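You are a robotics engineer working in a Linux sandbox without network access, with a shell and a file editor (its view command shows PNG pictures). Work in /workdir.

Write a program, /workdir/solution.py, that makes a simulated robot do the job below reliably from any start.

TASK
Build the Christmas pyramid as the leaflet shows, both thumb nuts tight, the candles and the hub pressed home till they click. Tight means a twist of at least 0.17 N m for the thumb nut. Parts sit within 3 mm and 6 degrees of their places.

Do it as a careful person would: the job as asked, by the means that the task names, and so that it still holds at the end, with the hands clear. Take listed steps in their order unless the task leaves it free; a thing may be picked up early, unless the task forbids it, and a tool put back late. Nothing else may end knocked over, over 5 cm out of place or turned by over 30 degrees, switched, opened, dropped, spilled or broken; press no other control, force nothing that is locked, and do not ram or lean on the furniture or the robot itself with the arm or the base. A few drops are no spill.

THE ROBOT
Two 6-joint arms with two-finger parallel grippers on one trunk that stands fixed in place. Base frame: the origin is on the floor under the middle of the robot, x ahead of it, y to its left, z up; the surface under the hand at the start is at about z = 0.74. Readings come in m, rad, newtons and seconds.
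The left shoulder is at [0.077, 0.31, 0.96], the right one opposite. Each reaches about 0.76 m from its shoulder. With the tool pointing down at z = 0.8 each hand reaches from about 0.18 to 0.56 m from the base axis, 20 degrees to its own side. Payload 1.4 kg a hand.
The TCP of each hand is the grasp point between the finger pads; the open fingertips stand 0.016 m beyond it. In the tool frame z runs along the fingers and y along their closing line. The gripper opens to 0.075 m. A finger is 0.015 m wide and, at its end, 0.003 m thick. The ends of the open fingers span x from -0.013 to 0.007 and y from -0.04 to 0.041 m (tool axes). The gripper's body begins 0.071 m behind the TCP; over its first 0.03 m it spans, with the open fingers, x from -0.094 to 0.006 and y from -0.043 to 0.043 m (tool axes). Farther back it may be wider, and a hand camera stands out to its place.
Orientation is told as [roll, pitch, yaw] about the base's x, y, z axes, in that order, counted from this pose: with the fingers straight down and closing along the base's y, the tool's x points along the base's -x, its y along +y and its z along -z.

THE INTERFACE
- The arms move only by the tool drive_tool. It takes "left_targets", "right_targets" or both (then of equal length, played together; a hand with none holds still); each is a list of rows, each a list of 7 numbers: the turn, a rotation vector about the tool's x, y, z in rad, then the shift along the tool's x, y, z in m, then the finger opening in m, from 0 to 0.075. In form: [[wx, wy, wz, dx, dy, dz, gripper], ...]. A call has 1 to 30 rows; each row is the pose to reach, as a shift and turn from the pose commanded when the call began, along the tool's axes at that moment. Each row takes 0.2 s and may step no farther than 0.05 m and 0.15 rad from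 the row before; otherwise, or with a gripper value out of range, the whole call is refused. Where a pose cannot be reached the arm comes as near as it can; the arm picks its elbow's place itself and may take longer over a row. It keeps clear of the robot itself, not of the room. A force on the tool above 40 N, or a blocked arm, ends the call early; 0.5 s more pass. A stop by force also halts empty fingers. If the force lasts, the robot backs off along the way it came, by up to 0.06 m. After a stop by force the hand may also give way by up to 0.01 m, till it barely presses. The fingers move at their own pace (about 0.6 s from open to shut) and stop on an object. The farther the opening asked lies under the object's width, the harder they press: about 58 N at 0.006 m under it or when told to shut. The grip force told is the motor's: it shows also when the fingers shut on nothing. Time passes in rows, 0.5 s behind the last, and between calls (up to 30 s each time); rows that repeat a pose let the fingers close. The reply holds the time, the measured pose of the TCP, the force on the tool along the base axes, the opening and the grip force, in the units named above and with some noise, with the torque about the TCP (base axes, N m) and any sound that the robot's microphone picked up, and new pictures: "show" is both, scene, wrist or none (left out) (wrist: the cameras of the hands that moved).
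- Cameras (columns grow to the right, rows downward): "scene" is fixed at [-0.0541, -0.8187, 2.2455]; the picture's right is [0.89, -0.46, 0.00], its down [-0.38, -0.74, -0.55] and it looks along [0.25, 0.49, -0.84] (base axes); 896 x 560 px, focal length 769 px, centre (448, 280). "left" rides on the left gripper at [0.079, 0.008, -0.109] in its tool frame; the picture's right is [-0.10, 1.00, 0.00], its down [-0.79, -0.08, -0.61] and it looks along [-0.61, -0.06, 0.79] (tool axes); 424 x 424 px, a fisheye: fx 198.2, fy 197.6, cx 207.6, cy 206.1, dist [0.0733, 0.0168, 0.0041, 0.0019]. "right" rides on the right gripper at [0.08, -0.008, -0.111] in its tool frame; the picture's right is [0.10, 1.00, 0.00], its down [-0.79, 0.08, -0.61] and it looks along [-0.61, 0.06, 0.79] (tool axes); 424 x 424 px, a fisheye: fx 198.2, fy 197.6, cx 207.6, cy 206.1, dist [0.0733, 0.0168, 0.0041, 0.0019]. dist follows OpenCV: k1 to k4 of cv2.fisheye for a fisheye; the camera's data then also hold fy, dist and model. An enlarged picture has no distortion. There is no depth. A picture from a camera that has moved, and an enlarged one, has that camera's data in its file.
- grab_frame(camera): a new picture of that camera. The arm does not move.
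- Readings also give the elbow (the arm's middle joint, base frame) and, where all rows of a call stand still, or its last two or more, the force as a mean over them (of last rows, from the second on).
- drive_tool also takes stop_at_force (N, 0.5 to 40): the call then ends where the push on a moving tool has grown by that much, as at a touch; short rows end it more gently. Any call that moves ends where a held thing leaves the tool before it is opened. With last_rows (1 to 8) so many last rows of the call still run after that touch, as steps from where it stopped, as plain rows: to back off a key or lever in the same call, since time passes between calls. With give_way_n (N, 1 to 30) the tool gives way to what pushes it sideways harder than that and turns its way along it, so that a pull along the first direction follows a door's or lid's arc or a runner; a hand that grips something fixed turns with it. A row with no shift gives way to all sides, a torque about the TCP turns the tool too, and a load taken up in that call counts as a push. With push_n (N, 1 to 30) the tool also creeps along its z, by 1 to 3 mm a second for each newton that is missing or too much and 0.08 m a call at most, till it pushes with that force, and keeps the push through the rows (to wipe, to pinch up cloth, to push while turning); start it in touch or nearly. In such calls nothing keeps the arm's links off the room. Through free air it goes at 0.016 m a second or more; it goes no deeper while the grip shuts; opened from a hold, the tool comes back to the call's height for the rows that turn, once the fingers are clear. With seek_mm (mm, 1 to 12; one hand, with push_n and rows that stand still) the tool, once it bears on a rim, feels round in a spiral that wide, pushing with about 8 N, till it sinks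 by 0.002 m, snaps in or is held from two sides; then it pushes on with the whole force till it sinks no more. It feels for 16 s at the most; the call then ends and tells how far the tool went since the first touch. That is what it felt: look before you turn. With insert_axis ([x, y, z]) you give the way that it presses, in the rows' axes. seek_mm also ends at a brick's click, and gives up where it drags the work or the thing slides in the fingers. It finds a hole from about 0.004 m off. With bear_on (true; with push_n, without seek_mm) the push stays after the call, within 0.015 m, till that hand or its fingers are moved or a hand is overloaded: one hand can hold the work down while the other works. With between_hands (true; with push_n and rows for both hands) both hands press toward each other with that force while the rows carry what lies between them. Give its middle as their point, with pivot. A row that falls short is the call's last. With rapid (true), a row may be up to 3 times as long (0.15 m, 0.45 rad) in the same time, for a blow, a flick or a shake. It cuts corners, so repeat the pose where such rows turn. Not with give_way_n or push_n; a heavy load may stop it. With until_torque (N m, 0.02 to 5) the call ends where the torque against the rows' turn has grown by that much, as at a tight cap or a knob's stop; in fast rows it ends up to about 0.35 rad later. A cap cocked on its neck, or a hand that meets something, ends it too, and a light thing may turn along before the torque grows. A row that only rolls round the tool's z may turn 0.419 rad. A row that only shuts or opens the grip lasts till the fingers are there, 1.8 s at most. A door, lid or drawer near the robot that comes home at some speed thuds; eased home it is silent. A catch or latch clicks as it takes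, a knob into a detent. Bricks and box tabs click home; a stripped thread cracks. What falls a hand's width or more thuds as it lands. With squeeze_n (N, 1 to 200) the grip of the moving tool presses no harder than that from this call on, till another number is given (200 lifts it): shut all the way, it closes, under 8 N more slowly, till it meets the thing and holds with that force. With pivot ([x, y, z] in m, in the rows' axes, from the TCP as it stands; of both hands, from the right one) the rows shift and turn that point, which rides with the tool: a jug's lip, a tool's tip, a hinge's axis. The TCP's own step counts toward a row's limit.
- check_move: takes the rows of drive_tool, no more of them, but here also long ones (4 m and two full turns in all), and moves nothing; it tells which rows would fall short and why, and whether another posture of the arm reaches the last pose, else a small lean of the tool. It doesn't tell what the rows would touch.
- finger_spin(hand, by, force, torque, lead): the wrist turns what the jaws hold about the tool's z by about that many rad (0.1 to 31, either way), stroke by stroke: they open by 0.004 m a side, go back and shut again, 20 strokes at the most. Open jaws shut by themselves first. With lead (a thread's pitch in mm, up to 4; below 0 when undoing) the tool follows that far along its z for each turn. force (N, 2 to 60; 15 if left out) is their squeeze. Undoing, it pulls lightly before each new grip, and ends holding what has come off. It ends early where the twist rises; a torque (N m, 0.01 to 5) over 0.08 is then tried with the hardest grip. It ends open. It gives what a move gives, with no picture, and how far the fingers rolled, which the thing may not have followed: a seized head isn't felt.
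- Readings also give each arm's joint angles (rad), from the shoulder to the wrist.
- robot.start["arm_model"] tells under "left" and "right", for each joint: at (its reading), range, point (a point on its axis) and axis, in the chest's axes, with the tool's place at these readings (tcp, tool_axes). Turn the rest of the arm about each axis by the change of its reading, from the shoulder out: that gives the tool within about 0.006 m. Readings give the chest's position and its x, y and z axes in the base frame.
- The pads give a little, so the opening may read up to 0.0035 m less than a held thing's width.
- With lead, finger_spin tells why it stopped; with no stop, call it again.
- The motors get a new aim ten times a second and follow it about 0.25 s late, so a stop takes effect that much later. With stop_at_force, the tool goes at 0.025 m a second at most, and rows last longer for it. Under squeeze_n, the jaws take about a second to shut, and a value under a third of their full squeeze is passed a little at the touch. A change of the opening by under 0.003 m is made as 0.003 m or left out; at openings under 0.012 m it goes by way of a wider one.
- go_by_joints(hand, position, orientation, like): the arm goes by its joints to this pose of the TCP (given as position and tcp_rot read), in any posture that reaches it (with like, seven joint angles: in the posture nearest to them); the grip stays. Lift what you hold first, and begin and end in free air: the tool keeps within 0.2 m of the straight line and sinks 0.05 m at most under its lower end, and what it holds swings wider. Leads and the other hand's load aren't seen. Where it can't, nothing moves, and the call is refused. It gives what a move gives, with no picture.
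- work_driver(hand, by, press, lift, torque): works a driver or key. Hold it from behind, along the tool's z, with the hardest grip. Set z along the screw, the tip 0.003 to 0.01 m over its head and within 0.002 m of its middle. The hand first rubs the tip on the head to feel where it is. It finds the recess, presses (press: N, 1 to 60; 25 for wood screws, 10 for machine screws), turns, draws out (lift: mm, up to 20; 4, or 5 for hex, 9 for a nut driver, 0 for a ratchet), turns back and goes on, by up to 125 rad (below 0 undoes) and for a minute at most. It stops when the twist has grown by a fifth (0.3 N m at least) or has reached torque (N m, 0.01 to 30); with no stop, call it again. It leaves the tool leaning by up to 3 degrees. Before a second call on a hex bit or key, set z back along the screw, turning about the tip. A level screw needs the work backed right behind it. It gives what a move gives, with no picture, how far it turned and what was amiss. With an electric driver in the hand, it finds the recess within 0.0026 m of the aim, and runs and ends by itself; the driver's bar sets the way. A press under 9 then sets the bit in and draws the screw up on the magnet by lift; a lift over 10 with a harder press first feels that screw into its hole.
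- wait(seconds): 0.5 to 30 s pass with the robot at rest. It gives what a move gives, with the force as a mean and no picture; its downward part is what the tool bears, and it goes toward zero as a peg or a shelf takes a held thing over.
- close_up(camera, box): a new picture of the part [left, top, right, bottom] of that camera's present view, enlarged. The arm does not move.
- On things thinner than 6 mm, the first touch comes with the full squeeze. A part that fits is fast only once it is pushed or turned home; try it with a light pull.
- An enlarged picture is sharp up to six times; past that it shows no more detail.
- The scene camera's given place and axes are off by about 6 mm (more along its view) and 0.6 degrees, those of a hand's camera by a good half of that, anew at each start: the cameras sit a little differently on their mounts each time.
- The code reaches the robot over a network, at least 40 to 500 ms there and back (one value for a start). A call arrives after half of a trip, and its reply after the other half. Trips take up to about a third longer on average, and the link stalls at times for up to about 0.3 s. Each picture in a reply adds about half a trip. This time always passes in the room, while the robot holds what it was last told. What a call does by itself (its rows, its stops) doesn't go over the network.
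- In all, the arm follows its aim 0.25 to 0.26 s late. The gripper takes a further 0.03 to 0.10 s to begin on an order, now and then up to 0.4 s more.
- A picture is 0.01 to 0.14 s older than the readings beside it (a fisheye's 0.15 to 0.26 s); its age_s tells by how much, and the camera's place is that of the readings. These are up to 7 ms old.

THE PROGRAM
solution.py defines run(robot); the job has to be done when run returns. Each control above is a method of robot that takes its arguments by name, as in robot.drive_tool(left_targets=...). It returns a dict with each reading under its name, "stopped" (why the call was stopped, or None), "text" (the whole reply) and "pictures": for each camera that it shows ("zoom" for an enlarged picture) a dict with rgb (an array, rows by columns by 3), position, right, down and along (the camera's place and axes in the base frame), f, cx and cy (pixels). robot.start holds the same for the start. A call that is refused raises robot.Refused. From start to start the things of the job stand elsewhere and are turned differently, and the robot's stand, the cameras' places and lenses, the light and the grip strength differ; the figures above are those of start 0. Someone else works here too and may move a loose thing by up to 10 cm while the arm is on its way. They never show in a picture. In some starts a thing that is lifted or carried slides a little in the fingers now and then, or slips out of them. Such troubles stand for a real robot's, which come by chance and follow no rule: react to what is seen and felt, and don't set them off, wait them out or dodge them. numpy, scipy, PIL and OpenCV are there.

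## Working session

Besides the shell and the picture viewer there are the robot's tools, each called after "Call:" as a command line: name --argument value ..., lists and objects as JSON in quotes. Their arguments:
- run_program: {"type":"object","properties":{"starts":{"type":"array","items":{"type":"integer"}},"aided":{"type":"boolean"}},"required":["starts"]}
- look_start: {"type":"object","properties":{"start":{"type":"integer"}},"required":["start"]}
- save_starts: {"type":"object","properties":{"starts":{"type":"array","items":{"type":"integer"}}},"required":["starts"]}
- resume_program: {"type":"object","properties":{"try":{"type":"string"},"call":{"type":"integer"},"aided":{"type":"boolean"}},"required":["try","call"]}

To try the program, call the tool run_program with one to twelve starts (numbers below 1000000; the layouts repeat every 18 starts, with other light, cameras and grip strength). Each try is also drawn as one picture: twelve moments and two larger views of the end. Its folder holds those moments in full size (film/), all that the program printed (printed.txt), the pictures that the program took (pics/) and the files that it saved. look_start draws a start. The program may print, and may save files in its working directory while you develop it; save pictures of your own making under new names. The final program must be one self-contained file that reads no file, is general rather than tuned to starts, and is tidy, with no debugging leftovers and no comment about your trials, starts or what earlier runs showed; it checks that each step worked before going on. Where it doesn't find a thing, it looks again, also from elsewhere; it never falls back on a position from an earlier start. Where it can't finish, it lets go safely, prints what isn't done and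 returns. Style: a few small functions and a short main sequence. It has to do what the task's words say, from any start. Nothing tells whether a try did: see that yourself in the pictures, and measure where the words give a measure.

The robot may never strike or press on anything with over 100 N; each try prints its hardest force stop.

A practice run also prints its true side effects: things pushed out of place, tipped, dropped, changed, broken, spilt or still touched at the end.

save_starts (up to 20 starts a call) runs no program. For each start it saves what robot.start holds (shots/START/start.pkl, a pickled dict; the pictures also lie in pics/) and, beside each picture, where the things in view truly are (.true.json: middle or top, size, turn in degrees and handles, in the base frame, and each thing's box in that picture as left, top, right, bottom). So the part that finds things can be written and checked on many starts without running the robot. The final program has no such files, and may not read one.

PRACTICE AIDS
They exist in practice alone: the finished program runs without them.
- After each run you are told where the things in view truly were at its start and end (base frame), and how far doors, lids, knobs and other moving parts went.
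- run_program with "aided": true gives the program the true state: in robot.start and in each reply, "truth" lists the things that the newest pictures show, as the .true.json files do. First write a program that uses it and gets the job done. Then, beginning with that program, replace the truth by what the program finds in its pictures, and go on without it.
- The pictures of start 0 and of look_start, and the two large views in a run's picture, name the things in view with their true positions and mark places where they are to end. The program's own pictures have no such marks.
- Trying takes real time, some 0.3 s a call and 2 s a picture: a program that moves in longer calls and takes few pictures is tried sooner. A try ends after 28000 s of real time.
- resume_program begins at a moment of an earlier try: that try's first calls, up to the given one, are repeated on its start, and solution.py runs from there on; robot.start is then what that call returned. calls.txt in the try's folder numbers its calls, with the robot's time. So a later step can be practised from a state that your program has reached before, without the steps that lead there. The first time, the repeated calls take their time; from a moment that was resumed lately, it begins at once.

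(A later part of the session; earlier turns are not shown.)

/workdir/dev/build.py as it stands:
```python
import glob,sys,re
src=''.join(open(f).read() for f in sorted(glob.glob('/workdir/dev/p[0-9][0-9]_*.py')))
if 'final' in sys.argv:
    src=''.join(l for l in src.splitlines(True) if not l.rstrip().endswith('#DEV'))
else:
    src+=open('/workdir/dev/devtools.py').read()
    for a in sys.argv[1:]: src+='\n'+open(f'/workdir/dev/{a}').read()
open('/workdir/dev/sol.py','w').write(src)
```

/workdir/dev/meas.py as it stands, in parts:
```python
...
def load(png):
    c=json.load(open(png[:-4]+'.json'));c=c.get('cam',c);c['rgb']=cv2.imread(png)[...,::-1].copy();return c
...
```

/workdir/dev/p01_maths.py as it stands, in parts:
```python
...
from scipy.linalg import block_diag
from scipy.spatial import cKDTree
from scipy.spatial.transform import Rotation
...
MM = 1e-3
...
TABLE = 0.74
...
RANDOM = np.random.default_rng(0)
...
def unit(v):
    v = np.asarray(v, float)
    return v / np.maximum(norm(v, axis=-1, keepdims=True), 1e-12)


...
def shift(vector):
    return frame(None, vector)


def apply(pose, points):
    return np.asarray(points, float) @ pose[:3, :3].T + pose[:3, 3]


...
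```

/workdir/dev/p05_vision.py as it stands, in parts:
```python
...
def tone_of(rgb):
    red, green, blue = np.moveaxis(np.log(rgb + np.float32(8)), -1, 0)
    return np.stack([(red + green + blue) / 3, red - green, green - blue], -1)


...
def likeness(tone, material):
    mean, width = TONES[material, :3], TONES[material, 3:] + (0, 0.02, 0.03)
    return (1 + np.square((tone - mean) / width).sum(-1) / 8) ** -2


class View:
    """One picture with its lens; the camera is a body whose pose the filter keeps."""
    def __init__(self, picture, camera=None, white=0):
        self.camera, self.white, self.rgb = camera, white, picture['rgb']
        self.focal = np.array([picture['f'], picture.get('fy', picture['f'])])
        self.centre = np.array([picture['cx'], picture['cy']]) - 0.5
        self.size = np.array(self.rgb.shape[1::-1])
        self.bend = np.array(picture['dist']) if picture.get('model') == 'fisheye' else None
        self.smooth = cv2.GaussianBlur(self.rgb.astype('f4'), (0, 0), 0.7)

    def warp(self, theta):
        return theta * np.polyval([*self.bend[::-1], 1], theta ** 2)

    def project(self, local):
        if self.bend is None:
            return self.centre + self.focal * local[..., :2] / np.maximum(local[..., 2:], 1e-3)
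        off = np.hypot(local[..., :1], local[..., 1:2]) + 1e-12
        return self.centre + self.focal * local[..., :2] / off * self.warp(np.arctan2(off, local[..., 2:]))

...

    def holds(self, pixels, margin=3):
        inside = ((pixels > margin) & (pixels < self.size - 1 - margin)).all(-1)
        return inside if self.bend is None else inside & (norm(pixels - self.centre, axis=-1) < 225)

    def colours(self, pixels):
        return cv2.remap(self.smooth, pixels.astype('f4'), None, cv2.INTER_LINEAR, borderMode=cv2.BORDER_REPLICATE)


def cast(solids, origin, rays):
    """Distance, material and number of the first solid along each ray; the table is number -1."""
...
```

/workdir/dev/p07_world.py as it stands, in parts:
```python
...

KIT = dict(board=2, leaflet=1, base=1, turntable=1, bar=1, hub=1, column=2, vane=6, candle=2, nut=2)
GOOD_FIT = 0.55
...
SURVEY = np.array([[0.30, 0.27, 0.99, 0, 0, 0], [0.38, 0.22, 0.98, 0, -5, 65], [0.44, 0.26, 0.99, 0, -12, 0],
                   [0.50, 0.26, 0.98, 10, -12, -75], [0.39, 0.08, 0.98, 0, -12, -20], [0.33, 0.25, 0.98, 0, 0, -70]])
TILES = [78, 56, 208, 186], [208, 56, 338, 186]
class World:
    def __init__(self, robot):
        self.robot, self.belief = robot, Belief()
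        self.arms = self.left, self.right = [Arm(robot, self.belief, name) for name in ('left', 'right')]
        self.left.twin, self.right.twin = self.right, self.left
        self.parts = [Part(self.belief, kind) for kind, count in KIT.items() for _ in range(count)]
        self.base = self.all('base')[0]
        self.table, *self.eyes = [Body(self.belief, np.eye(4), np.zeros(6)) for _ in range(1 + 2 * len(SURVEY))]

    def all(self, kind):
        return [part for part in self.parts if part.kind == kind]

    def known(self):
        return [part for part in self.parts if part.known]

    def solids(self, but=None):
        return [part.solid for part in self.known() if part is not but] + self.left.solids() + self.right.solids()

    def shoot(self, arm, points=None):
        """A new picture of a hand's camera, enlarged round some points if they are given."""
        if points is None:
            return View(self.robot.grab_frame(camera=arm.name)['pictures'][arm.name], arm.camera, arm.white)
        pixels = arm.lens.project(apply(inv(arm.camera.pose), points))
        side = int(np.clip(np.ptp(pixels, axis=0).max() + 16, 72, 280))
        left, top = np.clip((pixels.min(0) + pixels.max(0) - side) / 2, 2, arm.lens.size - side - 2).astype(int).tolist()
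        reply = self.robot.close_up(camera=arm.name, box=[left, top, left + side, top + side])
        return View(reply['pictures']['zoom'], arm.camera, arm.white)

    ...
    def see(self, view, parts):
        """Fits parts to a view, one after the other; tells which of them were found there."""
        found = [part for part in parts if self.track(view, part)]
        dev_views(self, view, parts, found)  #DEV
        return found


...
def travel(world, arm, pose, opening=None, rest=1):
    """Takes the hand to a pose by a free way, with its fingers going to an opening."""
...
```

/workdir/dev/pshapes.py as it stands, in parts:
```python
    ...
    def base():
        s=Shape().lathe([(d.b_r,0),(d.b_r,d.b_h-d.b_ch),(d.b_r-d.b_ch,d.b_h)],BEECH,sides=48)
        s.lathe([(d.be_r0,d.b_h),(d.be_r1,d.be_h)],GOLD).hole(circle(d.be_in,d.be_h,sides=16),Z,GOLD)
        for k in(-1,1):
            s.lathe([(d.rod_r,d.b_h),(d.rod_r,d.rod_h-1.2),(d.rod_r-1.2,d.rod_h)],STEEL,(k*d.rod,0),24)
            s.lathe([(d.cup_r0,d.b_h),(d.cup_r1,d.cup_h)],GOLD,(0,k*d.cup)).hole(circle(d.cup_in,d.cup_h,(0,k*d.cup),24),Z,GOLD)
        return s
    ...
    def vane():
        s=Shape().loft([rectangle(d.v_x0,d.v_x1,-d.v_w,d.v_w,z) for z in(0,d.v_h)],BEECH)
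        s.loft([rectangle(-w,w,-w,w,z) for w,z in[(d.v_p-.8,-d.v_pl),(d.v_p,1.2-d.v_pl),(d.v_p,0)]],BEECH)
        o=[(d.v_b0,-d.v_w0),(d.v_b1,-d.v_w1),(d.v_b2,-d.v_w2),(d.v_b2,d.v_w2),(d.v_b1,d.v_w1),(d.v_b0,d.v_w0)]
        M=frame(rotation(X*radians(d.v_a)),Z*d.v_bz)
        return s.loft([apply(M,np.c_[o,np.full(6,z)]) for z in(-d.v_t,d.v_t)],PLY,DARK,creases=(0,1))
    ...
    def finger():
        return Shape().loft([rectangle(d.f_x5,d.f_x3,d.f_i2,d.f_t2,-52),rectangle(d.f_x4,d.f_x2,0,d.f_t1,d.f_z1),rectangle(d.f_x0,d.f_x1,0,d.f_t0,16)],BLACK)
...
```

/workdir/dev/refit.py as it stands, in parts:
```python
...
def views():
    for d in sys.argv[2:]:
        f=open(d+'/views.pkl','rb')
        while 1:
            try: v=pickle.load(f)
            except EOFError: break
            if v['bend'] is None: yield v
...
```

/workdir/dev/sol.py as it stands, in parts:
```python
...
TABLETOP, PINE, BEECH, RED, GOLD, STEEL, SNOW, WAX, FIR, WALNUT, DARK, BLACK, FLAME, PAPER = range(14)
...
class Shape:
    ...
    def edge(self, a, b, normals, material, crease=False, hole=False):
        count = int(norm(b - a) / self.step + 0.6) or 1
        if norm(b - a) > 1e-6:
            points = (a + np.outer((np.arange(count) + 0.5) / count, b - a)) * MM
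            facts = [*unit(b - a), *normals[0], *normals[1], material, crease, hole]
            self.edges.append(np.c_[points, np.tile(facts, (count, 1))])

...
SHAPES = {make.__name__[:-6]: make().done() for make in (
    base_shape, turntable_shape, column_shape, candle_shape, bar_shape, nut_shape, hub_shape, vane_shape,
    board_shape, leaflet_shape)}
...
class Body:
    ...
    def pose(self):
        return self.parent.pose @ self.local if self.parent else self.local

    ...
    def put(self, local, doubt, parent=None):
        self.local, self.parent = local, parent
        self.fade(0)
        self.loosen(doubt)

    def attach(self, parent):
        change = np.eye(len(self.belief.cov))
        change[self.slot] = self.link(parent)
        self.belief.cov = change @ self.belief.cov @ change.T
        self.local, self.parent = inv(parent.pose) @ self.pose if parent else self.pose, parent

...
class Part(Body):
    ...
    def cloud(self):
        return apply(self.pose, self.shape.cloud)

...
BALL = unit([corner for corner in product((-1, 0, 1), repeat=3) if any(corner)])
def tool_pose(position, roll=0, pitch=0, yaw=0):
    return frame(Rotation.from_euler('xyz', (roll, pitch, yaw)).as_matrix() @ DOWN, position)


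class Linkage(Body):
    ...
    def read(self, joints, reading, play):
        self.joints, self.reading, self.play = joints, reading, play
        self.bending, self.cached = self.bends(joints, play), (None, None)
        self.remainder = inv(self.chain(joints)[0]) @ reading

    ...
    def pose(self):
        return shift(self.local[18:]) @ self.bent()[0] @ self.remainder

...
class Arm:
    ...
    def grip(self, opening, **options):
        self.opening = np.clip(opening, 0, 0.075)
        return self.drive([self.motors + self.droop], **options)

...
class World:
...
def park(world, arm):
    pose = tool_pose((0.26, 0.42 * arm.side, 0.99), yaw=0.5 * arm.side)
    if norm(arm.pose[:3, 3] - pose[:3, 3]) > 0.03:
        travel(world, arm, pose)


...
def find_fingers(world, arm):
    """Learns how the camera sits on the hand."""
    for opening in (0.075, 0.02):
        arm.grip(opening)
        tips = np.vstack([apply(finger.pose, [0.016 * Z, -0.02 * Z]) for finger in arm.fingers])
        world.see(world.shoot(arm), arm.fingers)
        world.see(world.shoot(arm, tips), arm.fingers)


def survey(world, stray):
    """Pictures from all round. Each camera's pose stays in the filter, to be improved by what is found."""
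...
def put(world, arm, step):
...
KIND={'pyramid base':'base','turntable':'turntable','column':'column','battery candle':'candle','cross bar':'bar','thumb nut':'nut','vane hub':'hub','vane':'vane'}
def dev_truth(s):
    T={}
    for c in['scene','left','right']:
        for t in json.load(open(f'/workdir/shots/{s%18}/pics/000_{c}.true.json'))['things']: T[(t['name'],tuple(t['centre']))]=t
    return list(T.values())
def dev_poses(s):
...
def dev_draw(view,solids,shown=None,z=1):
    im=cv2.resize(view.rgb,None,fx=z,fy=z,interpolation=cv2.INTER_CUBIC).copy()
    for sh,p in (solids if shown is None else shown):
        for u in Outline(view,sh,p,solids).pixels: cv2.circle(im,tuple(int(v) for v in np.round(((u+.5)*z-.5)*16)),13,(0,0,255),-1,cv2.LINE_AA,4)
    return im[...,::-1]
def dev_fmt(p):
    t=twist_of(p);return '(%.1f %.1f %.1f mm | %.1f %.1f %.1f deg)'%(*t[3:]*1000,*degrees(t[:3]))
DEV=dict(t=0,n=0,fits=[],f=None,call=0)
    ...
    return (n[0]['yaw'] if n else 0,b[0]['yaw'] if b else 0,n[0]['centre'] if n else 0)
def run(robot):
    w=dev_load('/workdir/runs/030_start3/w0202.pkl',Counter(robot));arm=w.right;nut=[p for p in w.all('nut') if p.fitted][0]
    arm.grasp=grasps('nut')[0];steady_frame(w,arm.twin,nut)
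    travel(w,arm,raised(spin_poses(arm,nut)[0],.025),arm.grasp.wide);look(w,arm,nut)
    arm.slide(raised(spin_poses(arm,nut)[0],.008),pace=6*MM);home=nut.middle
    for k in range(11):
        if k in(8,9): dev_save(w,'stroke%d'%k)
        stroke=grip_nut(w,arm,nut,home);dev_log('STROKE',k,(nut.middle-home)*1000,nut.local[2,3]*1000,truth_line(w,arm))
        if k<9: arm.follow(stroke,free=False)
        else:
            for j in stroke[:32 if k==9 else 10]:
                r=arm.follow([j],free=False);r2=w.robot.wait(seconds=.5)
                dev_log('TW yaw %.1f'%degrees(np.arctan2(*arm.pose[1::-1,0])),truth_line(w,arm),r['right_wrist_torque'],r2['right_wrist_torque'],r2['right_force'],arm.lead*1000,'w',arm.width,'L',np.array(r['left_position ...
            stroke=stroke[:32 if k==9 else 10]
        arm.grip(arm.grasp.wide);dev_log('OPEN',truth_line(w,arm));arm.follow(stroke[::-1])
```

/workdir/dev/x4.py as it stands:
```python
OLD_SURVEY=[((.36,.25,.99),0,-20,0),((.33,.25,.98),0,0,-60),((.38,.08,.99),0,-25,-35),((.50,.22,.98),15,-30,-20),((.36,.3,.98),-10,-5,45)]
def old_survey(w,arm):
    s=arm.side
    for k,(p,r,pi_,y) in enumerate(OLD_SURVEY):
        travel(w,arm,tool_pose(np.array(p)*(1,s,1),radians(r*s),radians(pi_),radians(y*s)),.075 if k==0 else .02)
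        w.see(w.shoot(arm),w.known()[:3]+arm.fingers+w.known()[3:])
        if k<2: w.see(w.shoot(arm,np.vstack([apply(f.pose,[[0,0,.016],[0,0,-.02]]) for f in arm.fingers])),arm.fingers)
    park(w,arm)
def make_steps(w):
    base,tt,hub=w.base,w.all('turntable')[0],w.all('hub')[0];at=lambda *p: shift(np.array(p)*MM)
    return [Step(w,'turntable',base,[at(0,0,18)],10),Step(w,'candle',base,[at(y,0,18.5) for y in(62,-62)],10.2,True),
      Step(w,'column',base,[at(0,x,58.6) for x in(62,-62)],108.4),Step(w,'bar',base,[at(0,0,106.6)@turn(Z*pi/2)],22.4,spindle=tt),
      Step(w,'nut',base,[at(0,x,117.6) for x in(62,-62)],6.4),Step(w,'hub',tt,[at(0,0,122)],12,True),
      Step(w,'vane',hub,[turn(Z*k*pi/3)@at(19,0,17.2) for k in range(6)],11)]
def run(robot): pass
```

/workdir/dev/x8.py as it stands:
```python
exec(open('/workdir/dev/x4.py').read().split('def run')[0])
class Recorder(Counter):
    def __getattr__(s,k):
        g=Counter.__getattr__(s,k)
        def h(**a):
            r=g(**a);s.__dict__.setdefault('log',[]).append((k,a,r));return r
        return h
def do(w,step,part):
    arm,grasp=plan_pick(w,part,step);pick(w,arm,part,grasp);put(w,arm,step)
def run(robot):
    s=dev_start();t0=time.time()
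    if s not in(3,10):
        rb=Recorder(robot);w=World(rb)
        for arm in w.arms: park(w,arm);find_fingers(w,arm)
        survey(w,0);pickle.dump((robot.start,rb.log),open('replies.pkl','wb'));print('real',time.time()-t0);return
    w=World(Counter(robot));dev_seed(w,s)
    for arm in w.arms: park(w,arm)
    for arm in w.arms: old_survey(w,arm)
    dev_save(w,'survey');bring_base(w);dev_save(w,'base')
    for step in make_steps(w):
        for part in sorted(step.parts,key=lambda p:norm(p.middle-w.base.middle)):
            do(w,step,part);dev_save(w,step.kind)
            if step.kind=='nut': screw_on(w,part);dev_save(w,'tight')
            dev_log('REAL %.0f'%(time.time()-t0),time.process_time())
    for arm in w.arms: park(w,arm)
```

```bash
cd /workdir/runs/031_start3; grep "hold\|STROKE\|OPEN\| TW\|SAVED\|drive l\|grasp err" dev.log | cut -c1-230; tail -3 dev.log | cut -c1-400
```

```text
0 hold 0.04 [ 0.    0.42 -0.91  1.   -0.01 -0.   -0.01 -0.91 -0.42]
332   drive l 27  at [366.3 126.8 873.2] aim-at [-1.99 -2.9  -4.01] F [0.8, 0.9, 1.1] w 48.1 0.0 
335   drive l 10  at [365.7  81.7 851.2] aim-at [-2.35  0.81 -5.6 ] F [0.6, -0.1, 2.2] w 48.1 0.0 
337   drive l 4  at [365.5  70.7 845.4] aim-at [-2.12 -0.95 -5.42] F [0.4, 1.4, 2.5] w 48.1 0.1 
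337 grasp error (0.6 -0.4 -0.2 mm | 0.0 -0.1 -0.3 deg)
338   drive l 2  at [366.   71.  845.5] aim-at [ 0.8  -0.8   1.04] F [2.2, -0.3, 0.0] w 30.1 0.0 
352 STROKE 0 [ 0.16 -0.04  0.35] 117.5675176765494 (-106.0, -91.0, [0.36, -0.035, 0.87])
362 OPEN (15.0, -92.0, [0.359, -0.035, 0.87])
373 STROKE 1 [-2.29 -0.55 -2.04] 115.17448757894087 (15.0, -92.0, [0.359, -0.035, 0.87])
382 OPEN (136.0, -92.0, [0.36, -0.035, 0.869])
394 STROKE 2 [-1.01 -1.99 -2.69] 114.51349144426676 (136.0, -92.0, [0.36, -0.036, 0.869])
403 OPEN (-102.0, -93.0, [0.358, -0.035, 0.868])
415 STROKE 3 [-2.8  -1.2  -2.63] 114.59844736626309 (-102.0, -93.0, [0.358, -0.035, 0.868])
424 OPEN (19.0, -92.0, [0.359, -0.035, 0.868])
436 STROKE 4 [-1.52 -1.22 -2.22] 114.99271043406483 (19.0, -92.0, [0.359, -0.035, 0.868])
445 OPEN (141.0, -92.0, [0.36, -0.035, 0.867])
456 STROKE 5 [-1.28 -1.18 -3.54] 113.68078748466152 (141.0, -92.0, [0.36, -0.035, 0.867])
466 OPEN (-97.0, -93.0, [0.359, -0.035, 0.866])
477 STROKE 6 [-2.21 -1.36 -4.34] 112.88376298499836 (-97.0, -93.0, [0.359, -0.035, 0.866])
487 OPEN (24.0, -93.0, [0.359, -0.036, 0.866])
498 STROKE 7 [-1.74 -2.09 -4.73] 112.51043867966425 (24.0, -93.0, [0.36, -0.035, 0.866])
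507 OPEN (146.0, -92.0, [0.361, -0.034, 0.865])
515 SAVED call 293 stroke8
518 STROKE 8 [-0.17 -0.67 -5.37] 111.86472345108027 (146.0, -92.0, [0.361, -0.034, 0.865])
527 OPEN (-92.0, -93.0, [0.358, -0.034, 0.864])
535 SAVED call 303 stroke9
538 STROKE 9 [-2.96 -0.39 -5.56] 111.67559844220668 (-92.0, -93.0, [0.358, -0.035, 0.864])
540 TW yaw -32.3 (-100.0, -94.0, [0.357, -0.035, 0.865]) [0.14, -0.26, 0.1] [0.17, -0.17, 0.07] [-4.0, -5.0, 0.0] [-0.03 15.22 -6.97 -0.26 -4.11  2.35] w 0.0236 L [367.   71.3 846.3] [0.2, -0.5, 0.8]
542 TW yaw -39.8 (-107.0, -94.0, [0.358, -0.035, 0.865]) [0.21, -0.18, 0.1] [0.15, -0.15, 0.03] [-2.7, -4.7, -0.7] [-2.69 11.67 -2.12 -3.99 -0.03  2.6 ] w 0.0236 L [367.1  71.3 846.3] [0.6, 0.4, -0.8]
544 TW yaw -47.0 (-114.0, -94.0, [0.357, -0.035, 0.865]) [-0.11, 0.03, 0.1] [0.08, -0.14, 0.08] [-1.9, -2.0, 0.3] [-3.28 16.1  -9.01 -2.55 -1.75  6.59] w 0.0236 L [367.1  71.3 846.3] [0.0, 0.4, 0.3]
547 TW yaw -54.3 (-122.0, -94.0, [0.357, -0.035, 0.865]) [0.07, -0.15, 0.14] [0.09, -0.16, 0.09] [-4.5, -3.3, -0.3] [ -7.12  15.67 -11.47   2.25  -2.78   6.84] w 0.0236 L [367.1  71.3 846.3] [0.2, 0.1, 0.0]
549 TW yaw -61.4 (-129.0, -94.0, [0.357, -0.035, 0.865]) [0.04, -0.16, 0.09] [0.12, -0.21, 0.1] [-4.6, -3.9, 0.8] [-6.36 14.33 -9.89  0.74  0.24 14.09] w 0.0236 L [367.1  71.3 846.4] [0.8, -0.6, 0.0]
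552 TW yaw -68.9 (-136.0, -94.0, [0.356, -0.035, 0.864]) [-0.02, 0.07, 0.14] [0.03, -0.07, 0.13] [-4.0, -2.8, 0.0] [ -7.58  15.91 -13.53   3.8    6.25  11.37] w 0.0236 L [367.1  71.4 846.4] [1.7, 0.3, -0.3]
554 TW yaw -76.2 (-144.0, -94.0, [0.356, -0.035, 0.864]) [-0.03, 0.08, 0.08] [-0.03, -0.05, 0.09] [-5.1, -3.9, -0.3] [ -8.39  16.9  -14.63   4.45   6.7   12.07] w 0.0236 L [367.1  71.3 846.4] [0.5, -0.1, -0.8]
556 TW yaw -83.5 (-151.0, -94.0, [0.356, -0.035, 0.864]) [0.17, -0.1, 0.13] [0.09, -0.14, 0.09] [-5.6, -4.9, 0.7] [-7.95 12.55 -7.87 -2.93  8.89 16.52] w 0.0236 L [367.1  71.3 846.4] [1.0, 0.7, 0.2]
559 TW yaw -91.1 (-158.0, -94.0, [0.356, -0.035, 0.864]) [0.1, -0.1, 0.14] [0.1, -0.1, 0.09] [-4.5, -3.9, -0.9] [-8.32 12.93 -9.4  -5.27  8.24 13.15] w 0.0236 L [367.2  71.3 846.4] [-0.2, -0.1, 0.7]
561 TW yaw -98.5 (-166.0, -95.0, [0.356, -0.035, 0.864]) [-0.21, 0.04, 0.06] [-0.04, 0.07, 0.1] [-2.9, -1.1, 0.3] [ -7.4   14.37 -12.44  -3.81  10.45  14.07] w 0.0236 L [367.2  71.3 846.4] [0.5, -0.6, -0.5]
563 TW yaw -106.0 (-173.0, -95.0, [0.355, -0.035, 0.864]) [-0.03, 0.1, 0.11] [-0.09, 0.07, 0.11] [-1.3, 0.9, 1.1] [ -8.22  12.55 -10.23  -0.75   7.58  13.26] w 0.0236 L [367.2  71.4 846.4] [0.3, -1.0, 0.7]
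566 TW yaw -113.5 (179.0, -95.0, [0.356, -0.036, 0.864]) [0.1, -0.12, 0.1] [0.03, -0.05, 0.1] [-4.7, -4.5, -0.4] [ -7.19  10.05  -7.13 -16.24   7.6   13.3 ] w 0.0236 L [367.2  71.3 846.5] [0.3, -0.5, 0.4]
568 TW yaw -120.4 (173.0, -95.0, [0.355, -0.036, 0.864]) [-0.13, 0.23, 0.11] [-0.1, 0.21, 0.12] [-2.3, -1.6, 0.5] [ -8.1   16.87 -16.55 -15.27   8.74  22.37] w 0.0236 L [367.3  71.2 846.5] [0.3, 0.4, -0.8]
570 TW yaw -128.0 (165.0, -95.0, [0.355, -0.036, 0.864]) [0.1, 0.07, 0.15] [0.06, 0.08, 0.11] [-4.7, -3.9, -0.2] [ -7.82  13.02 -12.86 -18.68   9.04  19.67] w 0.0236 L [367.4  71.3 846.5] [0.0, -0.6, 0.0]
573 TW yaw -135.4 (158.0, -95.0, [0.355, -0.036, 0.864]) [-0.08, 0.16, 0.17] [-0.08, 0.12, 0.11] [-4.0, -2.9, -0.9] [ -7.28  15.91 -17.92 -14.91  10.97  21.21] w 0.0236 L [367.5  71.3 846.6] [0.5, -0.3, -0.7]
575 TW yaw -142.7 (151.0, -95.0, [0.355, -0.036, 0.864]) [0.14, -0.02, 0.16] [0.07, 0.05, 0.12] [-5.3, -2.7, -0.8] [ -6.87  10.8  -10.76 -20.57  10.24  24.61] w 0.0236 L [367.5  71.3 846.6] [0.0, -0.2, -0.7]
578 TW yaw -150.3 (143.0, -95.0, [0.355, -0.036, 0.864]) [0.14, -0.01, 0.23] [0.04, 0.05, 0.11] [1.8, 4.3, -0.8] [ -5.93 -16.69   7.39 -21.71  11.28  21.55] w 0.0236 L [367.5  71.2 846.6] [0.5, -1.0, 0.0]
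580 TW yaw -157.7 (136.0, -95.0, [0.354, -0.036, 0.864]) [0.25, 0.06, 0.16] [0.11, 0.12, 0.11] [4.0, 4.2, 0.3] [ -7.08 -19.56  11.76 -26.45  12.39  22.4 ] w 0.0236 L [367.5  71.2 846.6] [0.1, -0.7, 0.7]
583 TW yaw -165.1 (128.0, -96.0, [0.353, -0.035, 0.864]) [0.24, 0.05, 0.17] [0.13, 0.12, 0.14] [3.4, 3.1, 0.2] [ -9.26 -14.43   3.22 -22.38  12.11  21.22] w 0.0236 L [367.6  71.3 846.6] [0.5, -0.9, -0.2]
585 TW yaw -172.3 (121.0, -96.0, [0.352, -0.035, 0.864]) [0.09, -0.08, 0.24] [0.1, 0.08, 0.14] [2.6, 2.9, -0.4] [ -8.77 -16.69   5.99 -25.45  16.12  25.7 ] w 0.0236 L [367.6  71.2 846.7] [0.7, 0.6, -1.2]
587 TW yaw -179.6 (114.0, -96.0, [0.353, -0.035, 0.865]) [0.31, -0.06, 0.2] [0.11, 0.13, 0.14] [2.5, 2.8, -0.9] [ -9.52 -23.82  18.73 -35.57  16.19  27.47] w 0.0236 L [367.7  71.3 846.7] [1.1, 0.0, -0.1]
590 TW yaw 173.0 (107.0, -97.0, [0.352, -0.035, 0.865]) [0.13, -0.03, 0.22] [0.09, 0.1, 0.19] [2.9, 1.7, -0.5] [ -9.26 -20.17  12.69 -31.64  19.13  28.23] w 0.0236 L [368.3  71.2 847.1] [-0.1, 0.5, -0.2]
592 TW yaw 165.7 (100.0, -97.0, [0.351, -0.034, 0.865]) [0.21, 0.17, 0.33] [0.14, 0.11, 0.18] [2.2, 2.8, -0.3] [-10.65 -18.79  10.72 -31.29  18.46  29.85] w 0.0236 L [368.3  71.1 847.1] [0.9, 0.3, -0.5]
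594 TW yaw 158.3 (92.0, -97.0, [0.352, -0.035, 0.865]) [0.21, -0.09, 0.21] [0.13, 0.01, 0.2] [2.9, 3.6, -0.5] [ -8.9  -19.05  10.31 -30.78  20.71  32.6 ] w 0.0236 L [368.5  71.2 847.1] [-0.1, -0.7, -0.4]
597 TW yaw 151.2 (86.0, -97.0, [0.351, -0.034, 0.865]) [0.22, 0.06, 0.22] [0.14, 0.07, 0.17] [3.3, 2.9, -0.4] [-10.31 -13.96   4.21 -25.66  19.76  37.17] w 0.0236 L [368.5  71.2 847.1] [0.8, -1.0, -0.7]
599 TW yaw 143.6 (83.0, -97.0, [0.352, -0.034, 0.864]) [0.35, -0.06, 0.22] [0.24, 0.02, 0.14] [3.9, 2.9, -0.4] [-10.14 -21.7   16.58 -36.64  17.62  34.39] w 0.0232 L [368.6  71.2 847.1] [0.5, -0.3, 0.5]
602 TW yaw 136.4 (77.0, -97.0, [0.351, -0.034, 0.864]) [0.21, -0.01, 0.23] [0.2, 0.05, 0.2] [2.7, 2.8, -0.9] [-10.94 -16.09   7.19 -28.48  17.74  37.57] w 0.0232 L [368.7  71.3 847.1] [1.1, 0.6, 0.0]
604 TW yaw 128.8 (69.0, -97.0, [0.352, -0.034, 0.864]) [0.1, 0.11, 0.31] [0.17, 0.01, 0.19] [2.9, 3.1, 0.5] [ -9.84 -16.98  10.37 -30.14  17.99  36.68] w 0.0232 L [368.8  71.3 847.1] [1.1, 0.5, -0.3]
606 TW yaw 121.3 (62.0, -97.0, [0.352, -0.034, 0.864]) [0.0, 0.15, 0.32] [0.13, -0.03, 0.18] [2.2, 2.6, 0.4] [ -8.73 -14.93   5.69 -24.84  18.22  36.77] w 0.0232 L [368.9  71.5 847. ] [1.3, -0.7, 0.3]
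609 TW yaw 114.1 (54.0, -97.0, [0.353, -0.034, 0.864]) [0.36, -0.42, 0.31] [0.3, -0.2, 0.17] [0.2, 0.3, 0.5] [ -6.41 -18.99  11.46 -28.86  19.68  44.12] w 0.0232 L [369.   71.5 847. ] [1.0, 0.3, -0.2]
611 TW yaw 106.4 (47.0, -96.0, [0.354, -0.034, 0.864]) [0.22, -0.18, 0.26] [0.19, -0.11, 0.2] [3.0, 1.3, 0.8] [ -1.79 -16.41   9.32 -25.78  21.66  43.31] w 0.0232 L [369.2  71.6 847.1] [1.3, 0.0, -0.4]
614 TW yaw 99.9 (42.0, -98.0, [0.351, -0.033, 0.864]) [0.17, -0.24, 0.47] [0.13, -0.12, 0.41] [3.3, 1.2, 0.2] [ -0.2  -17.23  11.37 -29.96  21.52  56.56] w 0.0232 L [369.8  71.6 847. ] [1.2, 0.5, -0.4]
616 OPEN (42.0, -98.0, [0.352, -0.033, 0.864])
628 STROKE 10 [-8.36  1.24 -5.37] 111.93826835183312 (43.0, -97.0, [0.353, -0.033, 0.864])
629 TW yaw -28.6 (40.0, -100.0, [0.347, -0.031, 0.864]) [0.38, -0.27, 0.63] [0.25, -0.18, 0.52] [-3.8, -5.2, -0.1] [ -2.53  20.95 -17.42  -2.8    9.63  54.39] w 0.0237 L [369.2  71.6 846.9] [0.2, 1.0, -0.3]
631 TW yaw -35.7 (40.0, -100.0, [0.346, -0.031, 0.864]) [0.09, 0.07, 0.62] [0.09, -0.02, 0.55] [-3.1, -3.3, -0.5] [-11.26  15.22  -9.99 -17.68  11.61  60.08] w 0.0238 L [369.3  71.6 846.9] [0.1, 0.6, 0.2]
634 TW yaw -44.6 (41.0, -99.0, [0.348, -0.031, 0.864]) [-0.06, 0.01, 0.33] [0.05, -0.01, 0.35] [-5.0, -3.7, -0.1] [ -9.41  10.72  -4.12 -25.65  13.12  35.92] w 0.0236 L [369.4  71.4 847. ] [0.8, -0.2, 0.3]
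634      miss [ -7.   0.   4. -17.   5.  30.] [-1.  1. -1. -1.  1.  1.] [-2.42  0.67  1.02]
634 TW yaw -44.6 (41.0, -99.0, [0.348, -0.031, 0.864]) [-0.06, 0.01, 0.33] [0.05, -0.01, 0.35] [-5.0, -3.7, -0.1] [ -9.41  10.72  -4.12 -25.65  13.12  35.92] w 0.0236 L [369.4  71.4 847. ] [0.8, -0.2, 0.3]
636   drive r 2  at [351.5 -25.2 876.2] aim-at [ 8.66 -1.79 -2.96] F [1.4, 0.1, 0.4] w 23.2 59.3 stopped in row 1 (left hand): the held thing left the tool; the commanded pose is now the measured one stopped in row 1 (left hand): the held thing left the tool; the commanded pose is now the measured one
```

```bash
cd /workdir/dev
cat > xf.py <<'EOF'
exec(open('/workdir/dev/sol.py').read().split('\ndef run(')[0])
import glob
class Fake:
    def __init__(s,path): s.start,s.log=pickle.load(open(path,'rb'));s.i=0
    def __getattr__(s,k):
        def f(**a):
            while s.log[s.i][0]!=k: s.i+=1
            s.i+=1;return s.log[s.i-1][2]
        return f
def replay(s):
    DEV['quiet']=1
    w=World(Fake(sorted(glob.glob(f'/workdir/runs/*_start{s}/replies.pkl'))[-1]))
    for arm in w.arms: park(w,arm);find_fingers(w,arm)
    return w,survey(w,0)
EOF
mkdir -p /tmp/f; cd /tmp/f; cat > t.py <<'EOF'
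exec(open('/workdir/dev/xf.py').read())
w,V=replay(2)
ims=[v.rgb[...,::-1] for v in V[18:]]
cv2.imwrite('/tmp/m.png',np.vstack([np.hstack([ims[3*j+k] for j in range(4)]) for k in range(3)]))
print([int(v.focal[0]) for v in V[:3]]);print(open('dev.log').read()[:1500])
EOF
python3 t.py | grep -v miss
```

```text
[198, 465, 464]
1 travel left 0 [4. 4.]
5 see v001 fing 0.83/65 s2.0 d4.7/0.4 | fing 0.78/70 s2.7 d1.3/0.6
5 see v002 fing 0.77/49 s3.5 d0.9/0.6 | fing 0.82/50 s5.7 d0.7/0.6
6 see v003 fing 0.92/52 s2.8 d0.7/0.2 | fing 0.90/52 s3.5 d0.9/0.3
6 see v004 fing 0.77/75 s5.0 d0.7/0.2 | fing 0.72/72 s4.8 d0.6/0.2
8 travel right 0 [4. 4.]
11 see v005 fing 0.68/66 s2.0 d3.4/0.6 | fing 0.83/60 s7.3 d4.0/0.5
11 see v006 fing 0.78/51 s2.2 d0.2/0.2 | fing 0.87/52 s5.2 d1.0/0.5
13 see v007 fing 0.84/54 s2.6 d0.8/0.2 | fing 0.90/53 s3.8 d0.9/0.4
13 see v008 fing 0.71/73 s4.9 d0.5/0.3 | fing 0.75/75 s4.4 d0.6/0.2
13 travel left 0 [4. 4.]
16 travel left 0 [4. 4.]
20 travel left 0 [4. 4.]
25 travel left 0 [4. 4.]
29 travel left 0 [4. 4.]
33 travel left 0 [4. 4.]
37 travel left 0 [4. 4.]
```

View /tmp/m.png

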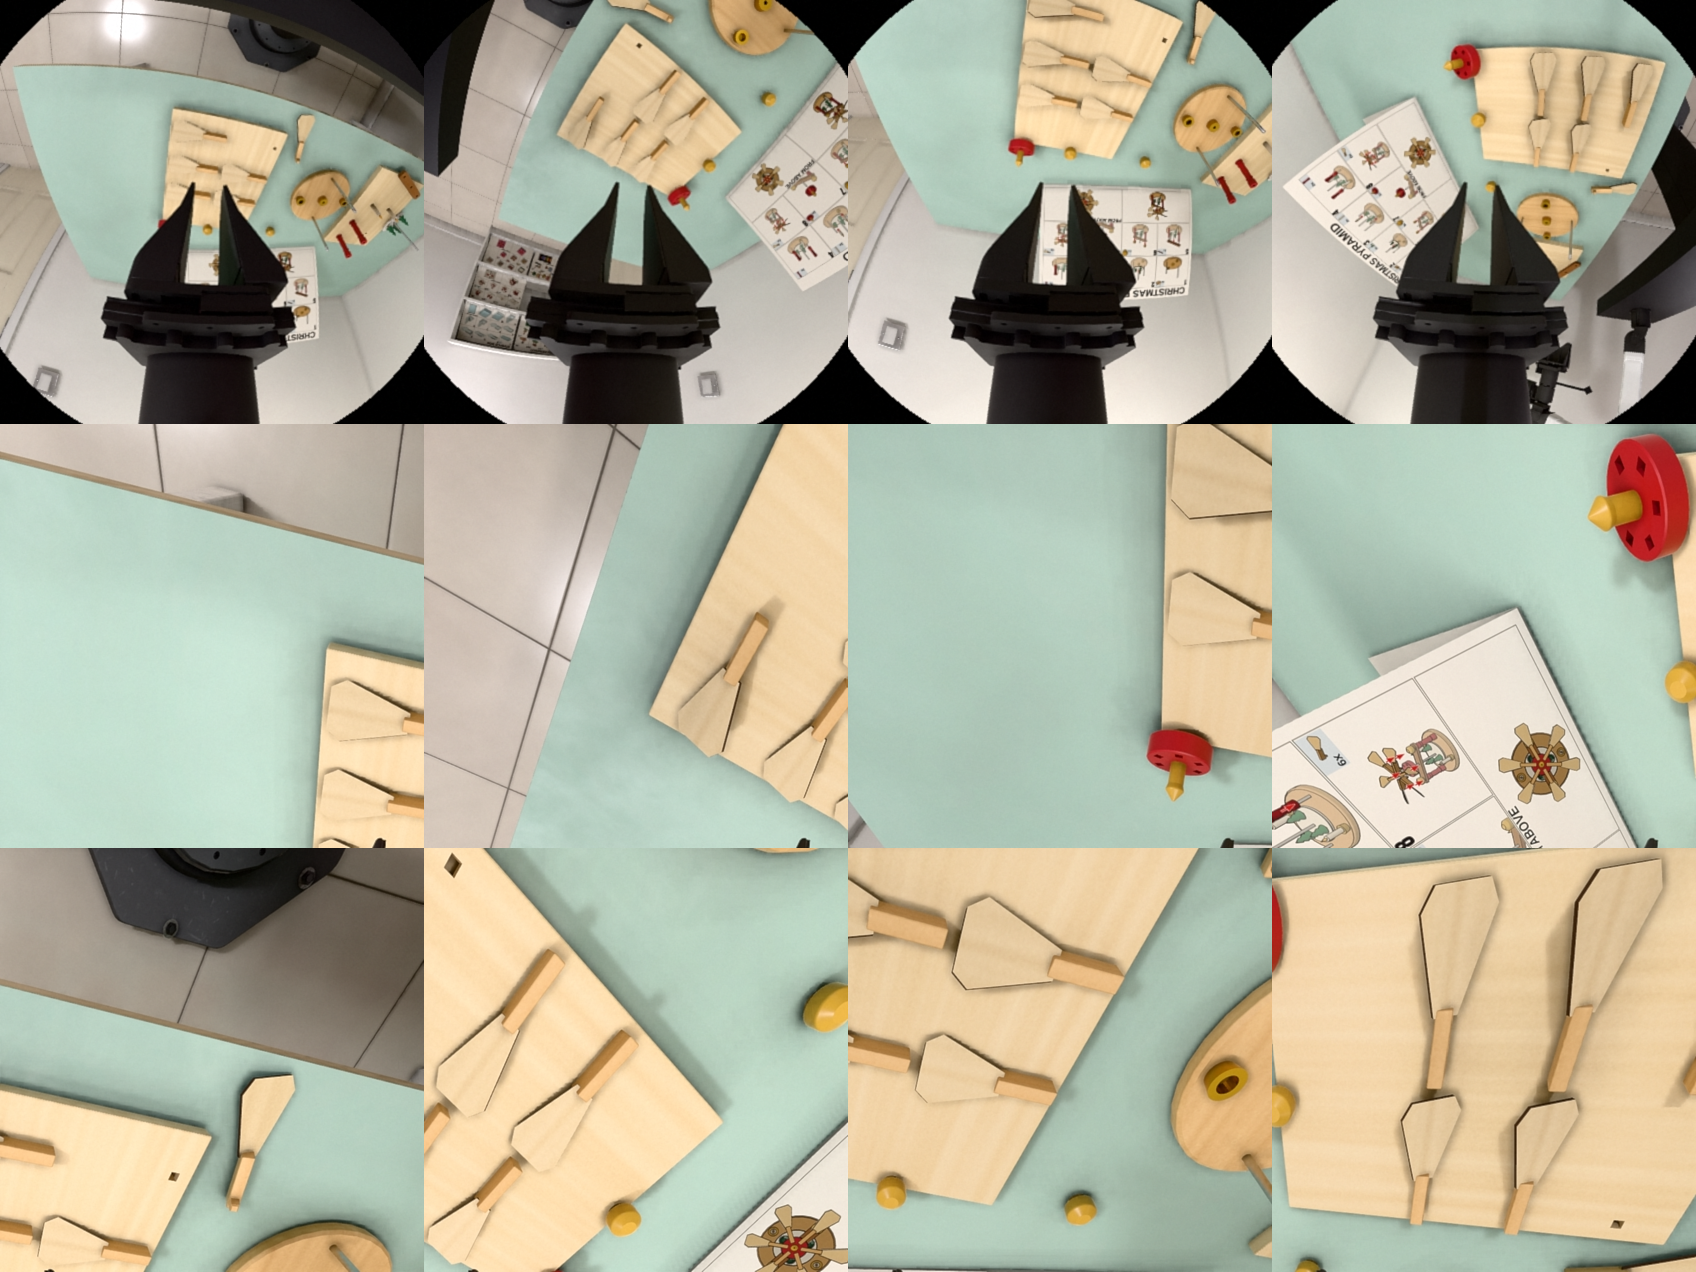

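```bash
cd /workdir/dev; python3 - <<'EOF'
s=open('p05_vision.py').read()
s=s.replace("""        self.smooth = cv2.GaussianBlur(self.rgb.astype('f4'), (0, 0), 0.7)
""","""        self.smooth = cv2.GaussianBlur(self.rgb.astype('f4'), (0, 0), 0.7)
        self.free = np.pad(np.ones(self.size[::-1] - 8, bool), 4)
        if self.bend is not None:
            self.free &= norm(self.pixels() - self.centre, axis=-1) < 225

    def pixels(self):
        return np.indices(self.size).T
""")
a=s.index("    def holds(");b=s.index("    def colours(")
s=s[:a]+"""    def index(self, pixels):
        column, row = np.moveaxis(np.clip(pixels + 0.5, 0, self.size - 1).astype(int), -1, 0)
        return row, column

    def holds(self, pixels):
        return self.free[self.index(pixels)]

"""+s[b:]
open('p05_vision.py','w').write(s)
s=open('p07_world.py').read()
s=s.replace("""        self.base = self.all('base')[0]
""","""        self.base, self.rim = self.all('base')[0], None
""")
s=s.replace("""    def shoot(self""","""    def inside(self, points):
        \"\"\"How far points lie inside the table's edge.\"\"\"
        return -(points[..., :2] @ self.rim[:, :2].T + self.rim[:, 2]).max(-1)

    def shoot(self""")
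s=s.replace("KIT = dict(board=2, leaflet=1, base=1, turntable=1, bar=1, hub=1, column=2, vane=6, candle=2, nut=2)","KIT = dict(board=2, leaflet=1, base=1, turntable=1, hub=1, column=2, bar=1, nut=2, candle=2, vane=6)")
open('p07_world.py','w').write(s)
s=open('p01_maths.py').read()
s=s.replace("from scipy.spatial import cKDTree","from scipy.spatial import ConvexHull, cKDTree")
open('p01_maths.py','w').write(s)
EOF
cat > p08_finder.py <<'EOF'


# ---------------------------------------------------------------- finding things

FLAT = 'board', 'leaflet', 'base'
TELLING = dict(board=PINE, leaflet=PAPER, base=BEECH, turntable=FIR, hub=RED, column=RED, bar=WALNUT, nut=GOLD,
               candle=WAX, vane=BEECH)


def find_fingers(world, arm):
    """Learns how the camera sits on the hand."""
    for opening in (0.075, 0.02):
        arm.grip(opening)
        tips = np.vstack([apply(finger.pose, [0.016 * Z, -0.02 * Z]) for finger in arm.fingers])
        world.see(world.shoot(arm), arm.fingers)
        world.see(world.shoot(arm, tips), arm.fingers)


def render(view, solids):
    """For each pixel, on a coarser grid: the point that it shows, that point's material, and whether it is the table."""
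    eye, grid = view.camera.pose, view.pixels()[2::4, 2::4] - 0.5
    rays = view.rays(grid.reshape(-1, 2)) @ eye[:3, :3].T
    reach, material, number = cast(solids, eye[:3, 3], rays)
    layers = eye[:3, 3] + reach[:, None] * rays, material, number < 0
    return [layer.reshape(grid.shape[:2] + layer.shape[1:]) for layer in layers]


def widened(mask):
    return cv2.dilate(mask.astype('u1').repeat(4, 0).repeat(4, 1), np.ones((5, 5))) > 0


def survey(world, stray):
    """Pictures from all round, place by place. Each camera's pose stays in the filter, to be improved later."""
    stations = []
    for arm in world.arms:
        for place in SURVEY + stray * RANDOM.uniform(-1, 1, 6) * (0.02, 0.04, 0, 6, 6, 12):
            place = place * (1, arm.side, 1, arm.side, 1, arm.side)
            travel(world, arm, tool_pose(place[:3], *radians(place[3:])), 0.02, rest=2)
            eye = world.eyes[len(stations)]
            eye.put(np.eye(4), np.zeros(6), arm.camera)
            eye.attach(None)
            pictures = [world.robot.grab_frame(camera=arm.name)['pictures'][arm.name]]
            pictures += [world.robot.close_up(camera=arm.name, box=box)['pictures']['zoom'] for box in TILES]
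            stations.append([View(picture, eye, arm.white) for picture in pictures])
            for view in stations[-1]:
                view.free &= ~widened(~render(view, arm.solids())[2])
                view.tone = tone_of(view.smooth) - view.white
        park(world, arm)
    return stations


def table_rim(views):
    """The lines that bound the table top."""
    cells, votes = np.mgrid[0.1:1:0.005, -0.8:0.8:0.005, TABLE:1].reshape(3, -1).T, 0
    for view in views:
        index = view.index(view.project(apply(inv(view.camera.pose), cells)))
        votes += view.free[index] * (likeness(view.tone[index], TABLETOP) - 0.3)
    return ConvexHull(cells[votes > 0.8, :2]).equations


class Clue:
    """How much better each of some materials would explain each pixel of a view than the known things do."""

    def __init__(self, world, view, materials):
        self.view, self.eye = view, view.camera.pose
        points, paint, is_table = render(view, [part.solid for part in world.known()])
        explained = np.max([likeness(view.tone, known) * widened(paint == known) for known in np.unique(paint)], axis=0)
        usable = view.free & ~widened((is_table & (world.inside(points) < 0)) | (paint == PAPER))
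        self.reach = norm(points - self.eye[:3, 3], axis=-1).astype('f4')
        self.gains = usable[..., None] * np.log(np.dstack([likeness(view.tone, material) + 0.03 for material in materials])
                                                / (explained[..., None] + 0.03)).astype('f2')

    def gain(self, points, layers):
        local = apply(inv(self.eye), points)
        row, column = self.view.index(self.view.project(local))
        return self.gains[row, column, layers] * (norm(local, axis=-1) < self.reach[row // 4, column // 4] + 2 * MM)

    def suspects(self, layer, heights):
        """Points at some heights on rays through pixels that speak for a material."""
        gains = np.maximum(self.gains[..., layer].astype('f4'), 0).ravel() ** 2 + 1e-9
        pixels = self.view.pixels().reshape(-1, 2)[RANDOM.choice(len(gains), len(heights), p=gains / gains.sum())]
        rays = self.view.rays(pixels) @ self.eye[:3, :3].T
        return self.eye[:3, 3] + rays * ((heights - self.eye[2, 3]) / rays[:, 2])[:, None]


def frames(turns, shifts):
    poses = np.tile(np.eye(4), (len(turns), 1, 1))
    poses[:, :3, :3], poses[:, :3, 3] = Rotation.from_rotvec(turns).as_matrix(), shifts
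    return poses


class Search:
    """Looks for things of one kind, by the tones of their faces in all pictures."""

    def __init__(self, world, stations, kind):
        self.world, self.kind, self.shape, self.flat = world, kind, SHAPES[kind], kind in FLAT
        materials, layers = np.unique(self.shape.skin[:, 6].astype(int), return_inverse=True)
        self.skin, self.layer = np.c_[self.shape.skin[:, :6], layers], list(materials).index(TELLING[kind])
        self.telling = self.shape.cloud[layers == self.layer]
        self.stations = [[Clue(world, view, materials) for view in views[:1 if self.flat else 3]] for views in stations]

    def places(self):
        """Points that several pictures show in the thing's most telling material, the surest first."""
        top = self.telling[:, 2].max() if self.flat else 0.07
        clues = [clue for station in self.stations for clue in station]
        points = np.vstack([clue.suspects(self.layer, TABLE + RANDOM.uniform(0, top, 1500)) for clue in clues])
        points = points[self.world.inside(points) > 0]
        votes = sum(clue.gain(points + RANDOM.normal(0, MM, 3), self.layer).astype('f4') for clue in clues)
        points = points[np.argsort(-votes)[:(votes > 0).sum()]]
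        while len(points):
            yield points[0]
            points = points[norm(points - points[0], axis=1) > max(0.5 * self.shape.radius, 0.02)]

    def scores(self, poses, clues, count):
        skin = self.skin[RANDOM.permutation(len(self.skin))[:count]]
        turned, total = poses[:, :3, :3].swapaxes(1, 2), 0
        points, normals = skin[:, :3] @ turned + poses[:, None, :3, 3], skin[:, 3:6] @ turned
        for clue in clues:
            facing = np.einsum('pnj,pj->pn', normals, unit(clue.eye[:3, 3] - poses[:, :3, 3]))
            total += (clue.gain(points, skin[:, 6].astype(int)) * np.maximum(facing, 0)).mean(1)
        return total - 100 * np.maximum(TABLE - points[..., 2].min(1) - 2 * MM, 0)

    def pose_at(self, place):
        """The best pose that covers a point, and its score: many tries, of which the best are varied ever less."""
        clues = [max(station, key=lambda clue: (clue.view.holds(clue.view.project(apply(
            inv(clue.eye), place + 0.6 * self.shape.radius * BALL))).mean().round(1), clue.view.focal[0]))
                 for station in self.stations]
        clues = [clue for clue in clues if clue.view.holds(clue.view.project(apply(inv(clue.eye), place))) or self.flat]
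        count, pivot = 300, shift(self.telling.mean(0))
        tilts = (RANDOM.random((4 * count, 1)) < 0.6 * (not self.flat)) * Rotation.random(4 * count, RANDOM).as_rotvec()
        poses = (frames(np.outer(RANDOM.uniform(-pi, pi, 4 * count), Z), place)
                 @ frames(tilts, 0) @ frames(0 * tilts, -RANDOM.choice(self.telling, 4 * count)))
        levers = np.array([norm(np.cross(self.shape.cloud - pivot[:3, 3], axis), axis=1).mean() for axis in (X, Y, Z)])
        flips = Rotation.create_group('O').as_rotvec()
        for size in np.geomspace(0.12 * self.shape.radius + MM, 0.6 * MM, 12):
            if self.flat:
                poses[:, 2, 3] = TABLE
            scores = self.scores(poses, clues, 80 if len(poses) > count else 250)
            best = poses[np.argsort(-scores)[:count // 10]]
            turns = RANDOM.normal(0, size, (count, 3)) / levers
            flipped = RANDOM.random(count) < 0.25
            turns[flipped] += RANDOM.choice(flips, flipped.sum())
            changes = frames(turns * (Z if self.flat else 1), RANDOM.normal(0, size, (count, 3)))
            poses = np.vstack([best[:5], (best.repeat(10, 0) @ pivot @ changes @ inv(pivot))[:-5]])
        return scores.max(), best[0]
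EOF
cat >> xf.py <<'EOF'
def compare(w,s):
    T=[t for t in dev_truth(s) if t['name'] in KIND];out=[]
    P=[p for p in w.known() if p.kind in KIND.values()]
    for t in T:
        c=[p for p in P if p.kind==KIND[t['name']]]
        if not c: out.append('%s MISSING'%t['name']);continue
        p=min(c,key=lambda p:norm(p.middle-t['centre']));d=(p.middle-t['centre'])*1000
        out.append((p.kind,d,degrees(np.arccos(np.clip(p.pose[2,2],-1,1))),t['tilt'],degrees(np.arctan2(p.pose[1,0],p.pose[0,0])),t['yaw']))
    return out
def sheet(w,stations,idx,name='/tmp/m.png',cols=4):
    V=[v for s in stations for v in s];S=[p.solid for p in w.known()]
    ims=[dev_draw(V[i],S) for i in idx];cv2.imwrite(name,np.vstack([np.hstack(ims[k:k+cols]) for k in range(0,len(ims),cols)]))
EOF
export PYTHONPATH=$PYTHONPATH:/workdir/dev; python3 build.py x8.py; cd /tmp/f; cat > t.py <<'EOF'
exec(open('/workdir/dev/xf.py').read())
for s in (2,0,5):
    t=time.time();w,S=replay(s);print('replay',time.time()-t)
    w.rim=table_rim([x[0] for x in S]);print(len(w.rim),w.inside(np.array([[.3,0,0],[.3,.3,0],[.3,-.3,0]])))
    print([(k,dev_fmt(p)) for k,p in dev_poses(s) if k in('board','base')])
    for kind in FLAT:
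        t=time.time();se=Search(w,S,kind);t1=time.time()
        for k,p in zip(range(4),se.places()):
            sc,P=se.pose_at(p);print(kind,p,'%.2f'%sc,dev_fmt(P))
        print(t1-t,time.time()-t1)
EOF
python3 t.py
```

```text
Traceback (most recent call last):
  File "/tmp/f/t.py", line 3, in <module>
    t=time.time();w,S=replay(s);print('replay',time.time()-t)
                      ~~~~~~^^^
  File "<string>", line 14, in replay
  File "<string>", line 1044, in survey
  File "<string>", line 996, in park
  File "<string>", line 990, in travel
  File "<string>", line 840, in sweep
  File "<string>", line 808, in follow
  File "<string>", line 773, in drive
  File "<string>", line 7, in f
IndexError: list index out of range
```

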